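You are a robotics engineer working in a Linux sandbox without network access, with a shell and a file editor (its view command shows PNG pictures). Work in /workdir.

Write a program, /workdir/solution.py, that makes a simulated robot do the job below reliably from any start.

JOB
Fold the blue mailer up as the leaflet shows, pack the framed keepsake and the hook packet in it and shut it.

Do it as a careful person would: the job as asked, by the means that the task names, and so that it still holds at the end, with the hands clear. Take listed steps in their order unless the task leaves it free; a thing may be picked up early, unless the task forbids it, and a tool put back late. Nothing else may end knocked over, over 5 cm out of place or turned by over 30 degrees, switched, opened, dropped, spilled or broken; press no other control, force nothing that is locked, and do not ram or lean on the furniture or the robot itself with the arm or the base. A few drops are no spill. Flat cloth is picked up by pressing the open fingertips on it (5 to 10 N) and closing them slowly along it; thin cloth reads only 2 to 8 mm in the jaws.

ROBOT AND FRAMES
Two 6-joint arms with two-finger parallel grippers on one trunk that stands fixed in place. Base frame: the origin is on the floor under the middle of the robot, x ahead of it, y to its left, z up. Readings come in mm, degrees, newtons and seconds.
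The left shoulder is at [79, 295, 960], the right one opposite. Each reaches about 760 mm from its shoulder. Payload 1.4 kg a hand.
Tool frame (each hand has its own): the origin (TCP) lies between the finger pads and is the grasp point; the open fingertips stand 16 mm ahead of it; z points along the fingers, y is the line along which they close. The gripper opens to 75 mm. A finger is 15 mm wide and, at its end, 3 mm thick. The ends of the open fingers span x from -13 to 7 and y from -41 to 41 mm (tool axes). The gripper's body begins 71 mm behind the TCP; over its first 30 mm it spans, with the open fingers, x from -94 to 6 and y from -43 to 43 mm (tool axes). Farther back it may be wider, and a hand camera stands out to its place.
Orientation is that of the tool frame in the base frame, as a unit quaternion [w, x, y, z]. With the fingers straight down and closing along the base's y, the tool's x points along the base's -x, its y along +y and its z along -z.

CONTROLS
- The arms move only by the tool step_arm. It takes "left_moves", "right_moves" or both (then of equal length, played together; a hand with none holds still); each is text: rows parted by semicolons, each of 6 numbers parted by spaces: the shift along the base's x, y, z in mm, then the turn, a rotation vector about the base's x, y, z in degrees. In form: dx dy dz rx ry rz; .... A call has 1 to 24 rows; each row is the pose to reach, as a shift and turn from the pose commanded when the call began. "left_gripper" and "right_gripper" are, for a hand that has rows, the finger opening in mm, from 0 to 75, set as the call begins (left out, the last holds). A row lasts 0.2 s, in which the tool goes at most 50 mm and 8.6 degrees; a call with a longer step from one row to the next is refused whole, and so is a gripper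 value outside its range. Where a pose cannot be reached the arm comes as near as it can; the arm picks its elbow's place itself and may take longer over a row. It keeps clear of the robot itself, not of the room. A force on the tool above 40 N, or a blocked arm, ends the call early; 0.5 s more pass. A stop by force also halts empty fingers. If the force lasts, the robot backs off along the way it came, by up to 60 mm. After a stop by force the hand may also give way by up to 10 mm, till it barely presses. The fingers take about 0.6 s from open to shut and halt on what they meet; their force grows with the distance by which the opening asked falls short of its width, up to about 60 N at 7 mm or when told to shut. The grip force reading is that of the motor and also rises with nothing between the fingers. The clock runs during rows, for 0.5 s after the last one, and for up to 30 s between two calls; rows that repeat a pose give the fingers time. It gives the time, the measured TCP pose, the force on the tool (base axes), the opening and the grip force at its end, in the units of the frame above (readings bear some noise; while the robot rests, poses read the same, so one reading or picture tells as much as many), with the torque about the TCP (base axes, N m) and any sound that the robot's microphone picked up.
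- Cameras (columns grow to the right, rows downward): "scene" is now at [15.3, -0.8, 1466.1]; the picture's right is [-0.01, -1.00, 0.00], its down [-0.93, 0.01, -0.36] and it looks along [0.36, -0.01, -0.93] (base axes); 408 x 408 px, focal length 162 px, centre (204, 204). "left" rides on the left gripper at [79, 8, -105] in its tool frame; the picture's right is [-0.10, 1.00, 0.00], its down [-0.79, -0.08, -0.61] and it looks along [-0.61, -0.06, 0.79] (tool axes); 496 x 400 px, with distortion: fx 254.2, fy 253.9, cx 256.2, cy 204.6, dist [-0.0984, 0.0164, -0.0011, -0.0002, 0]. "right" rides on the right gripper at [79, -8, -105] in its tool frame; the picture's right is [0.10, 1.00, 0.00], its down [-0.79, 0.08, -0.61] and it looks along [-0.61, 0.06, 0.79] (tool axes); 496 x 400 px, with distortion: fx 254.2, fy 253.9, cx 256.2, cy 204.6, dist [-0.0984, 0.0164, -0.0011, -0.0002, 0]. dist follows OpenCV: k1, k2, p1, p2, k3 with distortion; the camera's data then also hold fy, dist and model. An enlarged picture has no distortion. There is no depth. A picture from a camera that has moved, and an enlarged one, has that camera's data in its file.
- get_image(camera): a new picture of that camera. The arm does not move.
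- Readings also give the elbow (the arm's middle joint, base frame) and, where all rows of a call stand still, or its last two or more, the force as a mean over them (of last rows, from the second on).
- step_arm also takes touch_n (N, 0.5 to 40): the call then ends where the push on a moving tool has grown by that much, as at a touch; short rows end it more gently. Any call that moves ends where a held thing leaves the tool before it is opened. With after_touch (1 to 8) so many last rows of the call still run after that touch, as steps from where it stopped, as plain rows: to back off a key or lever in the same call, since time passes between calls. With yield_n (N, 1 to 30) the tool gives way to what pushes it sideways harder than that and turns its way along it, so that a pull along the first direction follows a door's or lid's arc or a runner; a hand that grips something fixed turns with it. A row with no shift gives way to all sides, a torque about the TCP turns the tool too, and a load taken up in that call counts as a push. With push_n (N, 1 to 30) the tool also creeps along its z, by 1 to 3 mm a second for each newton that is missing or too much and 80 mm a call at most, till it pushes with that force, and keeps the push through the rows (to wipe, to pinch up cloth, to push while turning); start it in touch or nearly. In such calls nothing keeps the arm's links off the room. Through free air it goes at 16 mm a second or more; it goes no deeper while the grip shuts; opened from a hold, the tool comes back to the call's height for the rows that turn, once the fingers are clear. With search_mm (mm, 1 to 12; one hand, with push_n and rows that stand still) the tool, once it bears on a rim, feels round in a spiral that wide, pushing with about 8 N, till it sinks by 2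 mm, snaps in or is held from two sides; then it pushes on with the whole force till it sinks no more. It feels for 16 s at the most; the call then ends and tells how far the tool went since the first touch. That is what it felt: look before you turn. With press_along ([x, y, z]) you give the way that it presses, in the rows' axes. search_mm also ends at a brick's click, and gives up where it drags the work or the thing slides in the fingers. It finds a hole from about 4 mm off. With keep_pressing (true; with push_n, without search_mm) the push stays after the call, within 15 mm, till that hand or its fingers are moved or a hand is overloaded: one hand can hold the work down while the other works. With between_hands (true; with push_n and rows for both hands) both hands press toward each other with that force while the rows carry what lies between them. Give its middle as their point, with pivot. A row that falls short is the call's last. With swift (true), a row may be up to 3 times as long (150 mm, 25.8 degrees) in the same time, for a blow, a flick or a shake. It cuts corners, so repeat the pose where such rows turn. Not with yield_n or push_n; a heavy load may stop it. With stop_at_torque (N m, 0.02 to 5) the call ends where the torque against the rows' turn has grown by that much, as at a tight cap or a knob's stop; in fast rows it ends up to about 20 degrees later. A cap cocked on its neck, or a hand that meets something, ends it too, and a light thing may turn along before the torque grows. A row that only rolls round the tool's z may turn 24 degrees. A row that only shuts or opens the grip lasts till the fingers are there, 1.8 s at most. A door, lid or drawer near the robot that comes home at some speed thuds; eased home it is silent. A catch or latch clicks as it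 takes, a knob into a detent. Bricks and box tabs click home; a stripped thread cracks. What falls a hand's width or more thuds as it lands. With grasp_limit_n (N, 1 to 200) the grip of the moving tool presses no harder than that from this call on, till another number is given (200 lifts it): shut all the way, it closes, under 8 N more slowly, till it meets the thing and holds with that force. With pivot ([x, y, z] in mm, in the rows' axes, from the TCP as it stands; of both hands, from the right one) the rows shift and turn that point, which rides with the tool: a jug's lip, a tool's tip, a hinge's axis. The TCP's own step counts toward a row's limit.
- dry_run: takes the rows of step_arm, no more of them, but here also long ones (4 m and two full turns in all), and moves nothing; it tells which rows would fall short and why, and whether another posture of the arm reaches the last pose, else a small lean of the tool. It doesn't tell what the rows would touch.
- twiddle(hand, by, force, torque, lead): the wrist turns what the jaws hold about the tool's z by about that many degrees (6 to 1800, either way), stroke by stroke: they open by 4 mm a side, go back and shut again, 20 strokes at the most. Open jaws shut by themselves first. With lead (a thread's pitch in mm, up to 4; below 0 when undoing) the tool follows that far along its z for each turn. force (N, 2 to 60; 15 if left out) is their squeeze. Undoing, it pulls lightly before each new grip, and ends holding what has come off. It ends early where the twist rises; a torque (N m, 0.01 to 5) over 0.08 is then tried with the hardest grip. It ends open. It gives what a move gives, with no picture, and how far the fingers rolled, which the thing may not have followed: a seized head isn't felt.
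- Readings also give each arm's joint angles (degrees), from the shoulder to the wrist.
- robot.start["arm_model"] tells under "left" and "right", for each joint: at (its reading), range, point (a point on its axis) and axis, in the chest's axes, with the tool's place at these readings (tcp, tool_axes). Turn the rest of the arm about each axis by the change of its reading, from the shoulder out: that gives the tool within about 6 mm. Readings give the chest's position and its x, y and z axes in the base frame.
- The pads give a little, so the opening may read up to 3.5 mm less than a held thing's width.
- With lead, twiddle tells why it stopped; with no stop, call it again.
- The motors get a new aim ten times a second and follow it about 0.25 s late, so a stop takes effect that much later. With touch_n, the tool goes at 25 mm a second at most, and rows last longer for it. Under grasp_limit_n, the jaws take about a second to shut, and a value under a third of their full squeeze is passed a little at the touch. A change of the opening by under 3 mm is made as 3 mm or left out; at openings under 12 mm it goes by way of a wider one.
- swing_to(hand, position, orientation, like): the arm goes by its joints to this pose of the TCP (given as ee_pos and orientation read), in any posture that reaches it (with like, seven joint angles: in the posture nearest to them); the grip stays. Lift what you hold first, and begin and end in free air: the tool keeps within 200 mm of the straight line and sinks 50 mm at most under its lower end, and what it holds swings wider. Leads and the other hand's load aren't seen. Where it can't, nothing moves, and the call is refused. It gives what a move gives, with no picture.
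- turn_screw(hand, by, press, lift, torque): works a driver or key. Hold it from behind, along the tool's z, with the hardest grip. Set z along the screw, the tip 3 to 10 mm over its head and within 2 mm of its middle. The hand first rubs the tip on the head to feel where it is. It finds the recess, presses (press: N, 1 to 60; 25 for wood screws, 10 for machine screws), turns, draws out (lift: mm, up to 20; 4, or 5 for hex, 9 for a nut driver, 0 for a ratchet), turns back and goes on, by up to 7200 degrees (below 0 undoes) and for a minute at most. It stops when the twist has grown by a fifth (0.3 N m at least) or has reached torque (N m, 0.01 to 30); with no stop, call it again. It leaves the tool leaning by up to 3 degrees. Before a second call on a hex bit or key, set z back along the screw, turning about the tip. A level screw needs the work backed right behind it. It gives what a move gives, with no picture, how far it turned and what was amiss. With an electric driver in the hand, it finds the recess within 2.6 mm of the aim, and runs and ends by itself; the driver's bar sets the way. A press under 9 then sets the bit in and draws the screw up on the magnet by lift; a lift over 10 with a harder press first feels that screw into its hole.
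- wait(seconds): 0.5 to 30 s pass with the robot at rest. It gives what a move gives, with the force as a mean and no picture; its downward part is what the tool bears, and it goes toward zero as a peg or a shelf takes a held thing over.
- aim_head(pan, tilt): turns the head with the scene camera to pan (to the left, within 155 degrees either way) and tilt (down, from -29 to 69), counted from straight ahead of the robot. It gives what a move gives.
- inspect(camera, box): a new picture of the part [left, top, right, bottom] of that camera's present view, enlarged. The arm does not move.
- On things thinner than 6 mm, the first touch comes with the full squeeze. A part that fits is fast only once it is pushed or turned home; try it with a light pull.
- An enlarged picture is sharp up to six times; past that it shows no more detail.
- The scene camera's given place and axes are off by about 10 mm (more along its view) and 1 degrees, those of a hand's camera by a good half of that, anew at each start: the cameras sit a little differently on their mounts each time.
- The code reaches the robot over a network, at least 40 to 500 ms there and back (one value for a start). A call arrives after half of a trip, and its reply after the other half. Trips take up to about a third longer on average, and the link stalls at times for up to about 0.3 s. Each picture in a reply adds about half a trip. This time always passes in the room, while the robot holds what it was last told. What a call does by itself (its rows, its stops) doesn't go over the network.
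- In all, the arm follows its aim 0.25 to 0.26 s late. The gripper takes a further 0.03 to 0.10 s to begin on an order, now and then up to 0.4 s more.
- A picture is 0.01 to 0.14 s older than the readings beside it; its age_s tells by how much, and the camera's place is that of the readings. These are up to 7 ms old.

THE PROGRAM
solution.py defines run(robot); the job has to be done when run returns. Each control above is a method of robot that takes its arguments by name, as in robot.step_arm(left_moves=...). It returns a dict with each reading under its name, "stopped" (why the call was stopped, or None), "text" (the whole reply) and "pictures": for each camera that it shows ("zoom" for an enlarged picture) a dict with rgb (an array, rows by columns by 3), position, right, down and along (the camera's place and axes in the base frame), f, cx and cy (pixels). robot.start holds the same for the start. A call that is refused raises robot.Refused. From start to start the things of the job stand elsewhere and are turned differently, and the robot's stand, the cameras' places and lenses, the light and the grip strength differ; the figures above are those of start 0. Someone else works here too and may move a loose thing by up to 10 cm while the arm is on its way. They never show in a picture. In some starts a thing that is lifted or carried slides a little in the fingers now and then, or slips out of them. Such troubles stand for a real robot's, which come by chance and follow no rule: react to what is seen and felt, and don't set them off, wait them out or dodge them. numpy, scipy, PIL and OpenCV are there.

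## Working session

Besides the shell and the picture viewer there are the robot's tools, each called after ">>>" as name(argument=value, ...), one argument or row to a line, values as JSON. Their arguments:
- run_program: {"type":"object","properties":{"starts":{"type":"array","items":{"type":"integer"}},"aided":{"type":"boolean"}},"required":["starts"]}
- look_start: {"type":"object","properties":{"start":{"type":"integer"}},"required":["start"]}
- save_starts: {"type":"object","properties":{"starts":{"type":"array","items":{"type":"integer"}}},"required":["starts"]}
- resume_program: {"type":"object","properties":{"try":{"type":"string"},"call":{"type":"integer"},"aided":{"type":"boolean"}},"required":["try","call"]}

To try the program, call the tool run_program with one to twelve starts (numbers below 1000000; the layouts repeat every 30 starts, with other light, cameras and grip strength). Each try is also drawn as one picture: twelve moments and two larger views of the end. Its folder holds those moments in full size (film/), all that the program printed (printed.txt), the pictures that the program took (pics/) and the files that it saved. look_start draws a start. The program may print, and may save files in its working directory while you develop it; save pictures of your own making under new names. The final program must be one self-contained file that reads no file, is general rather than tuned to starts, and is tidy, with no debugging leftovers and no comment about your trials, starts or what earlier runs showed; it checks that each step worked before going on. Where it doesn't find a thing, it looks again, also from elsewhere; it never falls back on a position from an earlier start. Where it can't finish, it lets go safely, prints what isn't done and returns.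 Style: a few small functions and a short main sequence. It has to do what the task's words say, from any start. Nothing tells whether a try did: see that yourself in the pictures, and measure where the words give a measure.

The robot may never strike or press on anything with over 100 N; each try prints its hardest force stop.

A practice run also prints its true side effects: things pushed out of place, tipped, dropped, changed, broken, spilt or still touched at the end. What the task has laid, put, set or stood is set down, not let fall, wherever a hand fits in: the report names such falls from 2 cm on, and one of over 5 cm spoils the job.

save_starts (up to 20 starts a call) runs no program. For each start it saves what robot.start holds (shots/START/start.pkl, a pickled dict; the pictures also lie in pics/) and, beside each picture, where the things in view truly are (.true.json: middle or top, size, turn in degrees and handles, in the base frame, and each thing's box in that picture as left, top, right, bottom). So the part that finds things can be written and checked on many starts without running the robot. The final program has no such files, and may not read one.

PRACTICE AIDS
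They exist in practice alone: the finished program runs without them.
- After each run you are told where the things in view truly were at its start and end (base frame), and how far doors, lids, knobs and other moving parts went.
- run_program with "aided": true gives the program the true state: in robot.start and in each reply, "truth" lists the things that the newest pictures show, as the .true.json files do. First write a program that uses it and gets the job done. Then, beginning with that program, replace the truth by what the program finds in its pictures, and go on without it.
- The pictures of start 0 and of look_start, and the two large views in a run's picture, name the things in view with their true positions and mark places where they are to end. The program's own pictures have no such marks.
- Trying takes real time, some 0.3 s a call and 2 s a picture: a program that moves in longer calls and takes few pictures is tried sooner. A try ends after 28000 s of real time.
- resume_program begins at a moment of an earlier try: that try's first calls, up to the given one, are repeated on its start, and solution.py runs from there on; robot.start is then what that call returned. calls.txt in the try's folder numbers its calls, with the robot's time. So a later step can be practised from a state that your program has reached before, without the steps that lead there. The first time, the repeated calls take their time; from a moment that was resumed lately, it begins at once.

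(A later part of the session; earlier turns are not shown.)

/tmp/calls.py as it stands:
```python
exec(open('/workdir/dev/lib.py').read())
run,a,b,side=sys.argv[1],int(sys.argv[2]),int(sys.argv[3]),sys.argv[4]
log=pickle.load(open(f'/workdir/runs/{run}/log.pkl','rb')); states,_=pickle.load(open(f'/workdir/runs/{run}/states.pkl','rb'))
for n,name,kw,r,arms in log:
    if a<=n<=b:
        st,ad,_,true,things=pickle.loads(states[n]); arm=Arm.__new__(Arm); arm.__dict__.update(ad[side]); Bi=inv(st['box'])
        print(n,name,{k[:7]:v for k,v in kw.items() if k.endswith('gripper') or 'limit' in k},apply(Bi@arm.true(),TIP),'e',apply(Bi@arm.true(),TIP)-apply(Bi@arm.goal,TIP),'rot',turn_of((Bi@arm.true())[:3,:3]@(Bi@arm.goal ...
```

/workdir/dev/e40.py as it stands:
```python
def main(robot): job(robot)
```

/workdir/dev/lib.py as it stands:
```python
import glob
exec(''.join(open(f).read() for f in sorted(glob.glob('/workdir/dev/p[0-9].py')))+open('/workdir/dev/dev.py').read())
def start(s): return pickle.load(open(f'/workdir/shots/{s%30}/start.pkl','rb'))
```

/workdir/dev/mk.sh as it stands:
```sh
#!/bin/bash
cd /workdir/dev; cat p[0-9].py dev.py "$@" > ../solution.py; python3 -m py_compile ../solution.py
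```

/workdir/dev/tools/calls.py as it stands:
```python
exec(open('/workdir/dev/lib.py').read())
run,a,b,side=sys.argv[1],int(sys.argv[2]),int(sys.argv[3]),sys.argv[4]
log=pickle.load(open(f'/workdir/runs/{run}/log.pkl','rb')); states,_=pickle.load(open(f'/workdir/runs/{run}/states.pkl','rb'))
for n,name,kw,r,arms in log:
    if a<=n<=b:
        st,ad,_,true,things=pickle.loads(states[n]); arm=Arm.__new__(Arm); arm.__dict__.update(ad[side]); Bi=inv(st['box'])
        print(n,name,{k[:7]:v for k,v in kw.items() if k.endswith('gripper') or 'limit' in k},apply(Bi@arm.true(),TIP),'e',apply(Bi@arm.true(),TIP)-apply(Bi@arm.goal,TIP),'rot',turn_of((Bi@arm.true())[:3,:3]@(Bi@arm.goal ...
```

```bash
cd /workdir/dev; cat > sum.sh <<'EOF'
#!/bin/bash
# sum.sh NNN: one line per start of a run
for d in ../runs/$1_start*; do f=$d/out.txt; echo "-- ${d##*start}: $(grep '^==' $f | sed -E 's/== //; s/ [0-9]+$//; s/(raising|folding|locking|packing|creasing|shutting) the //' | uniq -c | awk '($1>1 && !($2=="front" && $1==2) && !($2=="goods" && $1==3)){printf "%s; ", $0}' | tr -s ' ') $(grep -E 'not done|Trace|Error|Trying' $f | sed 's/Trying again: the //' | tr '\n' ';') $(tail -2 $f | head -1 | grep -oE ' (L|T|lw|rw)=[0-9]+' | tr -d '\n')"; done
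EOF
chmod +x sum.sh; cat > c.sh <<'EOF'
#!/bin/bash
# c.sh RUN a b side [creases]: compact per-call trace
python3 /workdir/dev/tools/calls.py "$@" | sed -E "s/ +/ /g; s/step_arm //; s/\{[^}]*\} //; s/\[ /[/g; s/\.\]/]/g; s/\. / /g; s/rot \[[^]]*\] //; s/F \[[^]]*\] //; s/\.[0-9]//g; s/-0/0/g; s/ \]/]/g; s/([ep]) \[/\1[/g" | tr '\n' ';'; echo
EOF
chmod +x c.sh; ./mk.sh e40.py
```

```text
(no output)
```

>>> run_program(
  starts=[102,98,113,116,91,111,107,120],
  aided=true,
)

```text
start 102: the program ran to its end; ended at 1484 s after 639 calls; force stops 2, the hardest at 50 N; side effects: none; picture: runs/048_start102/film.png
truly, at the start (base frame, mm): blue mailer middle [490.0, 264.0, 741.0], turned -101.0 degrees; framed keepsake middle [572.0, -207.0, 754.0], turned -129.0 degrees; blue mailer inside top [494.0, 263.0, 743.0], turned -101.0 degrees; hook packet middle [496.0, -135.0, 754.0], turned -138.0 degrees; blue mailer left front ear middle [424.0, 405.0, 741.0], turned to -0.0 degrees (shut 90.0, open 0.0); blue mailer left inner wall middle [527.0, 461.0, 741.0], turned to 0.0 degrees (shut 90.0, open 0.0); blue mailer left wall top middle [521.0, 429.0, 741.0], turned to 0.0 degrees (shut 90.0, open 0.0); blue mailer left outer wall middle [514.0, 395.0, 741.0], turned to 0.0 degrees (shut 90.0, open 0.0); blue mailer front wall middle [400.0, 280.0, 741.0], turned to 0.0 degrees (shut 90.0, open 0.0); blue mailer left back ear middle [602.0, 372.0, 741.0], turned to 0.0 degrees (shut 90.0, open 0.0); goods board middle [540.0, -176.0, 743.0], turned -133.0 degrees
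truly, at the end (base frame, mm): blue mailer middle [456.0, 69.0, 741.0], turned -98.0 degrees; blue mailer left wall top middle [469.0, 168.0, 803.0], turned to 81.5 degrees (shut 90.0, open 0.0); blue mailer left outer wall middle [470.0, 171.0, 772.0], turned to 89.6 degrees (shut 90.0, open 0.0); blue mailer left inner wall middle [469.0, 164.0, 773.0], turned to 97.8 degrees (shut 90.0, open 0.0); blue mailer left lid wing middle [469.0, 159.0, 778.0], turned to 92.1 degrees (shut 90.0, open 0.0)
truly, parts that move: blue mailer left front ear turns from 90 (shut) to 0 (open) degrees: -0 at the start, -22.4 to 153 on the way, 89.5 at the end; blue mailer left inner wall turns from 90 (shut) to 0 (open) degrees: 0 at the start, 0 to 106.4 on the way, 97.8 at the end; blue mailer left wall top turns from 90 (shut) to 0 (open) degrees: 0 at the start, 0 to 99.3 on the way, 81.5 at the end; blue mailer left outer wall turns from 90 (shut) to 0 (open) degrees: 0 at the start, 0 to 90.4 on the way, 89.6 at the end; blue mailer front wall turns from 90 (shut) to 0 (open) degrees: 0 at the start, 0 to 144.4 on the way, 89.4 at the end; blue mailer left back ear turns from 90 (shut) to 0 (open) degrees: 0 at the start, -6.5 to 143.7 on the way, 89.6 at the end; blue mailer right front ear turns from 90 (shut) to 0 (open) degrees: -0 at the start, -22.4 to 144.6 on the way, 89.5 at the end; blue mailer back wall turns from 90 (shut) to 0 (open) degrees: -0 at the start, -1.6 to 143.8 on the way, 90.7 at the end

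start 98: the program ran to its end; ended at 1069 s after 455 calls; force stops 0; side effects: none; picture: runs/048_start98/film.png
truly, at the start (base frame, mm): blue mailer middle [484.0, 198.0, 741.0], turned -81.0 degrees; framed keepsake middle [496.0, -135.0, 754.0], turned 94.0 degrees; blue mailer inside top [488.0, 199.0, 743.0], turned -81.0 degrees; hook packet middle [601.0, -134.0, 754.0], turned 85.0 degrees; blue mailer front wall middle [393.0, 183.0, 741.0], turned to 0.0 degrees (shut 90.0, open 0.0); blue mailer right front ear middle [415.0, 57.0, 741.0], turned to -0.0 degrees (shut 90.0, open 0.0); blue mailer left front ear middle [374.0, 309.0, 741.0], turned to -0.0 degrees (shut 90.0, open 0.0); blue mailer right outer wall middle [506.0, 66.0, 741.0], turned to 0.0 degrees (shut 90.0, open 0.0); blue mailer left outer wall middle [462.0, 330.0, 741.0], turned to 0.0 degrees (shut 90.0, open 0.0); blue mailer right wall top middle [511.0, 32.0, 741.0], turned to 0.0 degrees (shut 90.0, open 0.0); blue mailer left wall top middle [457.0, 364.0, 741.0], turned to 0.0 degrees (shut 90.0, open 0.0); blue mailer back wall middle [575.0, 213.0, 741.0], turned to -0.0 degrees (shut 90.0, open 0.0); blue mailer right inner wall middle [517.0, -1.0, 741.0], turned to 0.0 degrees (shut 90.0, open 0.0); blue mailer left inner wall middle [451.0, 396.0, 741.0], turned to 0.0 degrees (shut 90.0, open 0.0); blue mailer right back ear middle [594.0, 87.0, 741.0], turned to 0.0 degrees (shut 90.0, open 0.0); blue mailer left back ear middle [553.0, 338.0, 741.0], turned to 0.0 degrees (shut 90.0, open 0.0)
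truly, at the end (base frame, mm): blue mailer middle [429.0, 103.0, 741.0], turned -89.0 degrees; framed keepsake middle [496.0, -135.0, 754.0], turned 94.0 degrees; blue mailer inside top [433.0, 103.0, 743.0], turned -89.0 degrees; hook packet middle [601.0, -134.0, 754.0], turned 85.0 degrees; blue mailer left inner wall middle [426.0, 298.0, 776.0], turned to 1.0 degrees (shut 90.0, open 0.0); blue mailer left wall top middle [427.0, 267.0, 764.0], turned to 0.9 degrees (shut 90.0, open 0.0); blue mailer left front ear middle [383.0, 204.0, 778.0], turned to 87.5 degrees (shut 90.0, open 0.0); blue mailer left outer wall middle [427.0, 235.0, 752.0], turned to 20.1 degrees (shut 90.0, open 0.0); blue mailer left lid wing middle [501.0, 219.0, 863.0], turned to 0.7 degrees (shut 90.0, open 0.0); blue mailer left back ear middle [465.0, 206.0, 773.0], turned to 85.1 degrees (shut 90.0, open 0.0); blue mailer front wall middle [358.0, 102.0, 770.0], turned to 72.3 degrees (shut 90.0, open 0.0)
truly, parts that move: blue mailer front wall turns from 90 (shut) to 0 (open) degrees: 0 at the start, 0 to 122 on the way, 72.3 at the end; blue mailer right front ear turns from 90 (shut) to 0 (open) degrees: -0 at the start, -0 to 143 on the way, 84.8 at the end; blue mailer left front ear turns from 90 (shut) to 0 (open) degrees: -0 at the start, -0 to 148.1 on the way, 87.5 at the end; blue mailer right outer wall turns from 90 (shut) to 0 (open) degrees: 0 at the start, 0 to 93.1 on the way, 53.3 at the end; blue mailer left outer wall turns from 90 (shut) to 0 (open) degrees: 0 at the start, 0 to 42.4 on the way, 20.1 at the end; blue mailer right wall top turns from 90 (shut) to 0 (open) degrees: 0 at the start, -14.1 to 61 on the way, 33 at the end; blue mailer left wall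 top turns from 90 (shut) to 0 (open) degrees: 0 at the start, 0 to 5 on the way, 0.9 at the end; blue mailer back wall turns from 90 (shut) to 0 (open) degrees: -0 at the start, -0.6 to 143.6 on the way, 84.2 at the end

start 113: the program ran to its end; ended at 1306 s after 563 calls; force stops 1, the hardest at 40 N; side effects: none; picture: runs/048_start113/film.png
truly, at the start (base frame, mm): blue mailer middle [456.0, 99.0, 741.0], turned -90.0 degrees; framed keepsake middle [574.0, -291.0, 754.0], turned -35.0 degrees; blue mailer inside top [460.0, 99.0, 743.0], turned -90.0 degrees; hook packet middle [509.0, -373.0, 754.0], turned -44.0 degrees; blue mailer left inner wall middle [455.0, 300.0, 741.0], turned to 0.0 degrees (shut 90.0, open 0.0); blue mailer left wall top middle [455.0, 267.0, 741.0], turned to 0.0 degrees (shut 90.0, open 0.0); blue mailer left front ear middle [365.0, 226.0, 741.0], turned to 0.0 degrees (shut 90.0, open 0.0); blue mailer left outer wall middle [455.0, 233.0, 741.0], turned to 0.0 degrees (shut 90.0, open 0.0); blue mailer left back ear middle [546.0, 227.0, 741.0], turned to 0.0 degrees (shut 90.0, open 0.0); blue mailer front wall middle [365.0, 98.0, 741.0], turned to 0.0 degrees (shut 90.0, open 0.0); goods board middle [546.0, -326.0, 743.0], turned -39.0 degrees; blue mailer left lid wing middle [639.0, 215.0, 741.0], turned to 0.0 degrees (shut 90.0, open 0.0)
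truly, at the end (base frame, mm): blue mailer middle [435.0, 62.0, 741.0], turned -90.0 degrees; goods board middle [546.0, -326.0, 743.0], turned -39.0 degrees; blue mailer left wall top middle [434.0, 162.0, 803.0], turned to 80.4 degrees (shut 90.0, open 0.0); blue mailer left outer wall middle [434.0, 166.0, 772.0], turned to 89.6 degrees (shut 90.0, open 0.0); blue mailer left inner wall middle [434.0, 159.0, 774.0], turned to 98.8 degrees (shut 90.0, open 0.0); blue mailer left lid wing middle [435.0, 153.0, 778.0], turned to 92.0 degrees (shut 90.0, open 0.0)
truly, parts that move: blue mailer left inner wall turns from 90 (shut) to 0 (open) degrees: 0 at the start, 0 to 110.7 on the way, 98.8 at the end; blue mailer left wall top turns from 90 (shut) to 0 (open) degrees: 0 at the start, 0 to 99.5 on the way, 80.4 at the end; blue mailer left front ear turns from 90 (shut) to 0 (open) degrees: 0 at the start, -23.2 to 147.3 on the way, 89.5 at the end; blue mailer left outer wall turns from 90 (shut) to 0 (open) degrees: 0 at the start, 0 to 90.4 on the way, 89.6 at the end; blue mailer left back ear turns from 90 (shut) to 0 (open) degrees: 0 at the start, -19.2 to 154.3 on the way, 89.6 at the end; blue mailer front wall turns from 90 (shut) to 0 (open) degrees: 0 at the start, 0 to 144.7 on the way, 89.4 at the end; blue mailer left lid wing turns from 90 (shut) to 0 (open) degrees: 0 at the start, 0 to 153.9 on the way, 92 at the end; blue mailer back wall turns from 90 (shut) to 0 (open) degrees: -0 at the start, -0.5 to 144.4 on the way, 90.7 at the end

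start 116: the program ran to its end; ended at 1726 s after 749 calls; force stops 0; side effects: none; picture: runs/048_start116/film.png
truly, at the start (base frame, mm): blue mailer middle [461.0, 68.0, 741.0], turned -56.0 degrees; framed keepsake middle [586.0, -284.0, 754.0], turned -103.0 degrees; blue mailer inside top [465.0, 70.0, 743.0], turned -56.0 degrees; hook packet middle [486.0, -254.0, 754.0], turned -112.0 degrees; blue mailer left inner wall middle [350.0, 235.0, 741.0], turned to 0.0 degrees (shut 90.0, open 0.0); blue mailer left wall top middle [368.0, 207.0, 741.0], turned to 0.0 degrees (shut 90.0, open 0.0); blue mailer left back ear middle [466.0, 224.0, 741.0], turned to 0.0 degrees (shut 90.0, open 0.0); blue mailer left lid wing middle [551.0, 265.0, 741.0], turned to 0.0 degrees (shut 90.0, open 0.0); blue mailer left outer wall middle [387.0, 179.0, 741.0], turned to 0.0 degrees (shut 90.0, open 0.0); blue mailer left front ear middle [315.0, 123.0, 741.0], turned to -0.0 degrees (shut 90.0, open 0.0); goods board middle [543.0, -271.0, 743.0], turned -107.0 degrees
truly, at the end (base frame, mm): blue mailer left wall top middle [395.0, 162.0, 803.0], turned to 81.4 degrees (shut 90.0, open 0.0); blue mailer left outer wall middle [395.0, 165.0, 772.0], turned to 89.6 degrees (shut 90.0, open 0.0); goods board middle [543.0, -271.0, 743.0], turned -107.0 degrees; blue mailer left inner wall middle [395.0, 158.0, 773.0], turned to 97.8 degrees (shut 90.0, open 0.0); blue mailer left lid wing middle [396.0, 153.0, 778.0], turned to 93.0 degrees (shut 90.0, open 0.0)
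truly, parts that move: blue mailer left inner wall turns from 90 (shut) to 0 (open) degrees: 0 at the start, 0 to 107.4 on the way, 97.8 at the end; blue mailer left wall top turns from 90 (shut) to 0 (open) degrees: 0 at the start, 0 to 99.4 on the way, 81.4 at the end; blue mailer left back ear turns from 90 (shut) to 0 (open) degrees: 0 at the start, -17.2 to 145.8 on the way, 89.6 at the end; blue mailer left lid wing turns from 90 (shut) to 0 (open) degrees: 0 at the start, 0 to 155.6 on the way, 93 at the end; blue mailer left outer wall turns from 90 (shut) to 0 (open) degrees: 0 at the start, 0 to 90.4 on the way, 89.6 at the end; blue mailer left front ear turns from 90 (shut) to 0 (open) degrees: -0 at the start, -23.7 to 146.9 on the way, 89.5 at the end; blue mailer back wall turns from 90 (shut) to 0 (open) degrees: -0 at the start, -0.1 to 143.6 on the way, 90.7 at the end; blue mailer lid turns from 90 (shut) to 0 (open) degrees: -0 at the start, -13 to 91.5 on the way, 91.3 at the end

start 91: the program ran to its end; ended at 1363 s after 579 calls; force stops 1, the hardest at 40 N; side effects: none; picture: runs/048_start91/film.png
truly, at the start (base frame, mm): blue mailer middle [388.0, 97.0, 741.0], turned -56.0 degrees; framed keepsake middle [455.0, -242.0, 754.0], turned 16.0 degrees; blue mailer inside top [391.0, 99.0, 743.0], turned -56.0 degrees; hook packet middle [477.0, -344.0, 754.0], turned 7.0 degrees; blue mailer left inner wall middle [276.0, 265.0, 741.0], turned to 0.0 degrees (shut 90.0, open 0.0); blue mailer left wall top middle [295.0, 237.0, 741.0], turned to 0.0 degrees (shut 90.0, open 0.0); blue mailer left back ear middle [393.0, 253.0, 741.0], turned to 0.0 degrees (shut 90.0, open 0.0); blue mailer left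 outer wall middle [314.0, 209.0, 741.0], turned to 0.0 degrees (shut 90.0, open 0.0); blue mailer left lid wing middle [477.0, 294.0, 741.0], turned to 0.0 degrees (shut 90.0, open 0.0); blue mailer left front ear middle [242.0, 153.0, 741.0], turned to -0.0 degrees (shut 90.0, open 0.0); goods board middle [464.0, -286.0, 743.0], turned 12.0 degrees; blue mailer back wall middle [465.0, 148.0, 741.0], turned to -0.0 degrees (shut 90.0, open 0.0); blue mailer lid middle [540.0, 198.0, 741.0], turned to -0.0 degrees (shut 90.0, open 0.0)
truly, at the end (base frame, mm): goods board middle [464.0, -286.0, 743.0], turned 12.0 degrees; blue mailer left wall top middle [394.0, 164.0, 803.0], turned to 80.6 degrees (shut 90.0, open 0.0); blue mailer left outer wall middle [394.0, 167.0, 772.0], turned to 89.6 degrees (shut 90.0, open 0.0); blue mailer left inner wall middle [394.0, 160.0, 774.0], turned to 98.6 degrees (shut 90.0, open 0.0); blue mailer left lid wing middle [395.0, 153.0, 778.0], turned to 95.5 degrees (shut 90.0, open 0.0)
truly, parts that move: blue mailer left inner wall turns from 90 (shut) to 0 (open) degrees: 0 at the start, 0 to 107 on the way, 98.6 at the end; blue mailer left wall top turns from 90 (shut) to 0 (open) degrees: 0 at the start, 0 to 99.6 on the way, 80.6 at the end; blue mailer left back ear turns from 90 (shut) to 0 (open) degrees: 0 at the start, -18.5 to 150.6 on the way, 89.6 at the end; blue mailer left outer wall turns from 90 (shut) to 0 (open) degrees: 0 at the start, 0 to 90.4 on the way, 89.6 at the end; blue mailer left lid wing turns from 90 (shut) to 0 (open) degrees: 0 at the start, 0 to 159.8 on the way, 95.5 at the end; blue mailer left front ear turns from 90 (shut) to 0 (open) degrees: -0 at the start, -27.9 to 148.1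 on the way, 89.5 at the end; blue mailer back wall turns from 90 (shut) to 0 (open) degrees: -0 at the start, -0.3 to 144.1 on the way, 90.7 at the end; blue mailer lid turns from 90 (shut) to 0 (open) degrees: -0 at the start, -12.7 to 91.5 on the way, 91.4 at the end

start 111: the program ran to its end; ended at 1427 s after 612 calls; force stops 0; side effects: none; picture: runs/048_start111/film.png
truly, at the start (base frame, mm): blue mailer middle [328.0, 28.0, 741.0], turned -108.0 degrees; framed keepsake middle [469.0, -239.0, 754.0], turned 10.0 degrees; blue mailer inside top [332.0, 27.0, 743.0], turned -108.0 degrees; hook packet middle [480.0, -344.0, 754.0], turned 1.0 degrees; blue mailer front wall middle [241.0, 57.0, 741.0], turned to 0.0 degrees (shut 90.0, open 0.0); blue mailer right front ear middle [202.0, -65.0, 741.0], turned to -0.0 degrees (shut 90.0, open 0.0); blue mailer left front ear middle [282.0, 177.0, 741.0], turned to -0.0 degrees (shut 90.0, open 0.0); blue mailer right outer wall middle [287.0, -99.0, 741.0], turned to 0.0 degrees (shut 90.0, open 0.0); blue mailer back wall middle [416.0, -1.0, 741.0], turned to -0.0 degrees (shut 90.0, open 0.0); blue mailer left outer wall middle [370.0, 155.0, 741.0], turned to 0.0 degrees (shut 90.0, open 0.0); blue mailer right wall top middle [276.0, -131.0, 741.0], turned to 0.0 degrees (shut 90.0, open 0.0); blue mailer left wall top middle [381.0, 188.0, 741.0], turned to 0.0 degrees (shut 90.0, open 0.0); blue mailer right back ear middle [375.0, -121.0, 741.0], turned to 0.0 degrees (shut 90.0, open 0.0); blue mailer left back ear middle [454.0, 121.0, 741.0], turned to 0.0 degrees (shut 90.0, open 0.0); blue mailer right inner wall middle [266.0, -163.0, 741.0], turned to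 0.0 degrees (shut 90.0, open 0.0); blue mailer left inner wall middle [391.0, 219.0, 741.0], turned to 0.0 degrees (shut 90.0, open 0.0)
truly, at the end (base frame, mm): blue mailer middle [400.0, 59.0, 741.0], turned -90.0 degrees; framed keepsake middle [389.0, 78.0, 751.0], turned 92.0 degrees; blue mailer inside top [404.0, 59.0, 743.0], turned -90.0 degrees; hook packet middle [404.0, 9.0, 751.0], turned 5.0 degrees; goods board middle [474.0, -284.0, 743.0], turned 6.0 degrees; blue mailer left lid wing middle [447.0, 167.0, 864.0], turned to 44.0 degrees (shut 90.0, open 0.0); blue mailer left wall top middle [400.0, 159.0, 803.0], turned to 80.7 degrees (shut 90.0, open 0.0); blue mailer left front ear middle [366.0, 159.0, 771.0], turned to 89.5 degrees (shut 90.0, open 0.0); blue mailer left outer wall middle [400.0, 162.0, 772.0], turned to 89.6 degrees (shut 90.0, open 0.0); blue mailer left inner wall middle [400.0, 155.0, 774.0], turned to 98.6 degrees (shut 90.0, open 0.0)
truly, parts that move: blue mailer front wall turns from 90 (shut) to 0 (open) degrees: 0 at the start, 0 to 145.1 on the way, 89.7 at the end; blue mailer right front ear turns from 90 (shut) to 0 (open) degrees: -0 at the start, -24.3 to 140.8 on the way, 89.5 at the end; blue mailer left front ear turns from 90 (shut) to 0 (open) degrees: -0 at the start, -24.3 to 146.9 on the way, 89.5 at the end; blue mailer right outer wall turns from 90 (shut) to 0 (open) degrees: 0 at the start, 0 to 90.4 on the way, 89.6 at the end; blue mailer back wall turns from 90 (shut) to 0 (open) degrees: -0 at the start, -0.9 to 144.1 on the way, 90.2 at the end; blue mailer left outer wall turns from 90 (shut) to 0 (open) degrees: 0 at the start, 0 to 90.4 on the way, 89.6 at the end; blue mailer right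 wall top turns from 90 (shut) to 0 (open) degrees: 0 at the start, 0 to 97.6 on the way, 80.5 at the end; blue mailer left wall top turns from 90 (shut) to 0 (open) degrees: 0 at the start, 0 to 99.5 on the way, 80.7 at the end

start 107: the program ran to its end; ended at 1428 s after 628 calls; force stops 0; side effects: none; picture: runs/048_start107/film.png
truly, at the start (base frame, mm): blue mailer middle [428.0, 74.0, 741.0], turned -120.0 degrees; framed keepsake middle [484.0, -241.0, 754.0], turned 23.0 degrees; blue mailer inside top [432.0, 72.0, 743.0], turned -120.0 degrees; hook packet middle [519.0, -340.0, 754.0], turned 14.0 degrees; blue mailer right front ear middle [286.0, 9.0, 741.0], turned to -0.0 degrees (shut 90.0, open 0.0); blue mailer front wall middle [349.0, 120.0, 741.0], turned to 0.0 degrees (shut 90.0, open 0.0); blue mailer right outer wall middle [361.0, -42.0, 741.0], turned to 0.0 degrees (shut 90.0, open 0.0); blue mailer right wall top middle [345.0, -71.0, 741.0], turned to 0.0 degrees (shut 90.0, open 0.0); blue mailer right inner wall middle [328.0, -100.0, 741.0], turned to 0.0 degrees (shut 90.0, open 0.0); blue mailer left front ear middle [413.0, 230.0, 741.0], turned to -0.0 degrees (shut 90.0, open 0.0); blue mailer right back ear middle [443.0, -81.0, 741.0], turned to 0.0 degrees (shut 90.0, open 0.0); blue mailer back wall middle [508.0, 28.0, 741.0], turned to -0.0 degrees (shut 90.0, open 0.0); blue mailer left outer wall middle [495.0, 190.0, 741.0], turned to 0.0 degrees (shut 90.0, open 0.0); blue mailer left wall top middle [512.0, 220.0, 741.0], turned to 0.0 degrees (shut 90.0, open 0.0); blue mailer left back ear middle [570.0, 139.0, 741.0], turned to 0.0 degrees (shut 90.0, open 0.0); blue mailer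 left inner wall middle [529.0, 249.0, 741.0], turned to 0.0 degrees (shut 90.0, open 0.0)
truly, at the end (base frame, mm): goods board middle [499.0, -283.0, 743.0], turned 19.0 degrees; blue mailer left wall top middle [403.0, 158.0, 803.0], turned to 80.4 degrees (shut 90.0, open 0.0); blue mailer left outer wall middle [403.0, 161.0, 772.0], turned to 89.6 degrees (shut 90.0, open 0.0); blue mailer left inner wall middle [403.0, 154.0, 774.0], turned to 98.8 degrees (shut 90.0, open 0.0); blue mailer left lid wing middle [404.0, 148.0, 778.0], turned to 93.5 degrees (shut 90.0, open 0.0)
truly, parts that move: blue mailer right front ear turns from 90 (shut) to 0 (open) degrees: -0 at the start, -24.7 to 143.5 on the way, 89.5 at the end; blue mailer front wall turns from 90 (shut) to 0 (open) degrees: 0 at the start, 0 to 145.2 on the way, 89.4 at the end; blue mailer right outer wall turns from 90 (shut) to 0 (open) degrees: 0 at the start, 0 to 90.4 on the way, 89.6 at the end; blue mailer right wall top turns from 90 (shut) to 0 (open) degrees: 0 at the start, 0 to 98.2 on the way, 81 at the end; blue mailer right inner wall turns from 90 (shut) to 0 (open) degrees: 0 at the start, 0 to 110.1 on the way, 98.2 at the end; blue mailer left front ear turns from 90 (shut) to 0 (open) degrees: -0 at the start, -24.7 to 149.8 on the way, 89.5 at the end; blue mailer right back ear turns from 90 (shut) to 0 (open) degrees: 0 at the start, -16.8 to 150.4 on the way, 89.6 at the end; blue mailer back wall turns from 90 (shut) to 0 (open) degrees: -0 at the start, -0.2 to 144.1 on the way, 90.7 at the end

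start 120: the program ran to its end; ended at 1614 s after 689 calls; force stops 1, the hardest at 40 N; side effects: none; picture: runs/048_start120/film.png
truly, at the start (base frame, mm): blue mailer middle [340.0, 251.0, 741.0], turned -85.0 degrees; framed keepsake middle [439.0, -239.0, 754.0], turned 145.0 degrees; blue mailer inside top [344.0, 251.0, 743.0], turned -85.0 degrees; hook packet middle [505.0, -158.0, 754.0], turned 136.0 degrees; blue mailer right front ear middle [260.0, 117.0, 741.0], turned to -0.0 degrees (shut 90.0, open 0.0); blue mailer right outer wall middle [351.0, 117.0, 741.0], turned to 0.0 degrees (shut 90.0, open 0.0); blue mailer front wall middle [249.0, 244.0, 741.0], turned to 0.0 degrees (shut 90.0, open 0.0); blue mailer right wall top middle [354.0, 84.0, 741.0], turned to 0.0 degrees (shut 90.0, open 0.0); blue mailer right inner wall middle [356.0, 51.0, 741.0], turned to 0.0 degrees (shut 90.0, open 0.0); blue mailer right back ear middle [441.0, 131.0, 741.0], turned to 0.0 degrees (shut 90.0, open 0.0); blue mailer back wall middle [432.0, 258.0, 741.0], turned to -0.0 degrees (shut 90.0, open 0.0); blue mailer left front ear middle [240.0, 371.0, 741.0], turned to -0.0 degrees (shut 90.0, open 0.0); goods board middle [467.0, -204.0, 743.0], turned 141.0 degrees; blue mailer left outer wall middle [330.0, 385.0, 741.0], turned to 0.0 degrees (shut 90.0, open 0.0); blue mailer right lid wing middle [532.0, 151.0, 741.0], turned to 0.0 degrees (shut 90.0, open 0.0); blue mailer lid middle [522.0, 266.0, 741.0], turned to -0.0 degrees (shut 90.0, open 0.0)
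truly, at the end (base frame, mm): blue mailer left wall top middle [385.0, 173.0, 803.0], turned to 80.9 degrees (shut 90.0, open 0.0); blue mailer left outer wall middle [385.0, 177.0, 772.0], turned to 89.6 degrees (shut 90.0, open 0.0); blue mailer left inner wall middle [385.0, 169.0, 774.0], turned to 98.3 degrees (shut 90.0, open 0.0); goods board middle [467.0, -204.0, 743.0], turned 141.0 degrees; blue mailer left lid wing middle [386.0, 164.0, 778.0], turned to 93.4 degrees (shut 90.0, open 0.0)
truly, parts that move: blue mailer right front ear turns from 90 (shut) to 0 (open) degrees: -0 at the start, -27.9 to 144.7 on the way, 89.5 at the end; blue mailer right outer wall turns from 90 (shut) to 0 (open) degrees: 0 at the start, 0 to 90.4 on the way, 89.6 at the end; blue mailer front wall turns from 90 (shut) to 0 (open) degrees: 0 at the start, 0 to 146.9 on the way, 89.3 at the end; blue mailer right wall top turns from 90 (shut) to 0 (open) degrees: 0 at the start, 0 to 98.8 on the way, 80.6 at the end; blue mailer right inner wall turns from 90 (shut) to 0 (open) degrees: 0 at the start, 0 to 110.4 on the way, 98.7 at the end; blue mailer right back ear turns from 90 (shut) to 0 (open) degrees: 0 at the start, -17.8 to 142.5 on the way, 89.6 at the end; blue mailer back wall turns from 90 (shut) to 0 (open) degrees: -0 at the start, -0 to 143.9 on the way, 90.7 at the end; blue mailer left front ear turns from 90 (shut) to 0 (open) degrees: -0 at the start, -27.9 to 148.2 on the way, 89.5 at the end
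```

```bash
cd /workdir/dev; ./sum.sh 048
```

```text
-- 102:    L=92 T=88 lw=92 rw=89
-- 107:  2 right wing in; 2 left wing in;    L=91 T=88 lw=94 rw=91
-- 111:  3 front wall; 4 left wing in;  right hand did not get hold of the card;right hand did not get hold of the card;The job is not done; it failed at: folding the left wing in;  lw=44 rw=92
-- 113:  3 front wall;    L=91 T=88 lw=92 rw=91
-- 116:  3 front wall; 4 left wing in;    L=91 T=88 lw=93 rw=90
-- 120:  3 left wing in;    L=91 T=88 lw=93 rw=89
-- 91:  3 front wall;    L=91 T=88 lw=96 rw=92
-- 98:  3 right wall;  The job is not done; it failed at: locking the right wall; 
```

```bash
cd /workdir/dev && ls && wc -l p*.py dev.py e40.py && cat mk.sh && ./sum.sh 048
```

```text
bak
base.py
c.sh
cal.py
cal2.py
cal3.py
dev.py
e1.py
e10.py
e11.py
e12.py
e13.py
e14.py
e15.py
e16.py
e17.py
e18.py
e19.py
e2.py
e20.py
e21.py
e22.py
e23.py
e24.py
e25.py
e3.py
e30.py
e31.py
e4.py
e40.py
e41.py
e42.py
e5.py
e6.py
e7.py
e8.py
e9.py
fr.py
geo.py
kin.py
last.sh
lg.sh
lib.py
mk.sh
model.py
mont.py
p0.py
p1.py
p2.py
p3.py
p4.py
p5.py
p6.py
p7.py
p8.py
p9.py
plan.py
search.py
sub.py
sum.sh
tools
  102 p0.py
  259 p1.py
   69 p2.py
  215 p3.py
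  203 p4.py
  112 p5.py
  128 p6.py
  117 p7.py
  296 p8.py
  122 p9.py
   20 plan.py
  112 dev.py
    1 e40.py
 1756 total
#!/bin/bash
cd /workdir/dev; cat p[0-9].py dev.py "$@" > ../solution.py; python3 -m py_compile ../solution.py
-- 102:    L=92 T=88 lw=92 rw=89
-- 107:  2 right wing in; 2 left wing in;    L=91 T=88 lw=94 rw=91
-- 111:  3 front wall; 4 left wing in;  right hand did not get hold of the card;right hand did not get hold of the card;The job is not done; it failed at: folding the left wing in;  lw=44 rw=92
-- 113:  3 front wall;    L=91 T=88 lw=92 rw=91
-- 116:  3 front wall; 4 left wing in;    L=91 T=88 lw=93 rw=90
-- 120:  3 left wing in;    L=91 T=88 lw=93 rw=89
-- 91:  3 front wall;    L=91 T=88 lw=96 rw=92
-- 98:  3 right wall;  The job is not done; it failed at: locking the right wall; 
```

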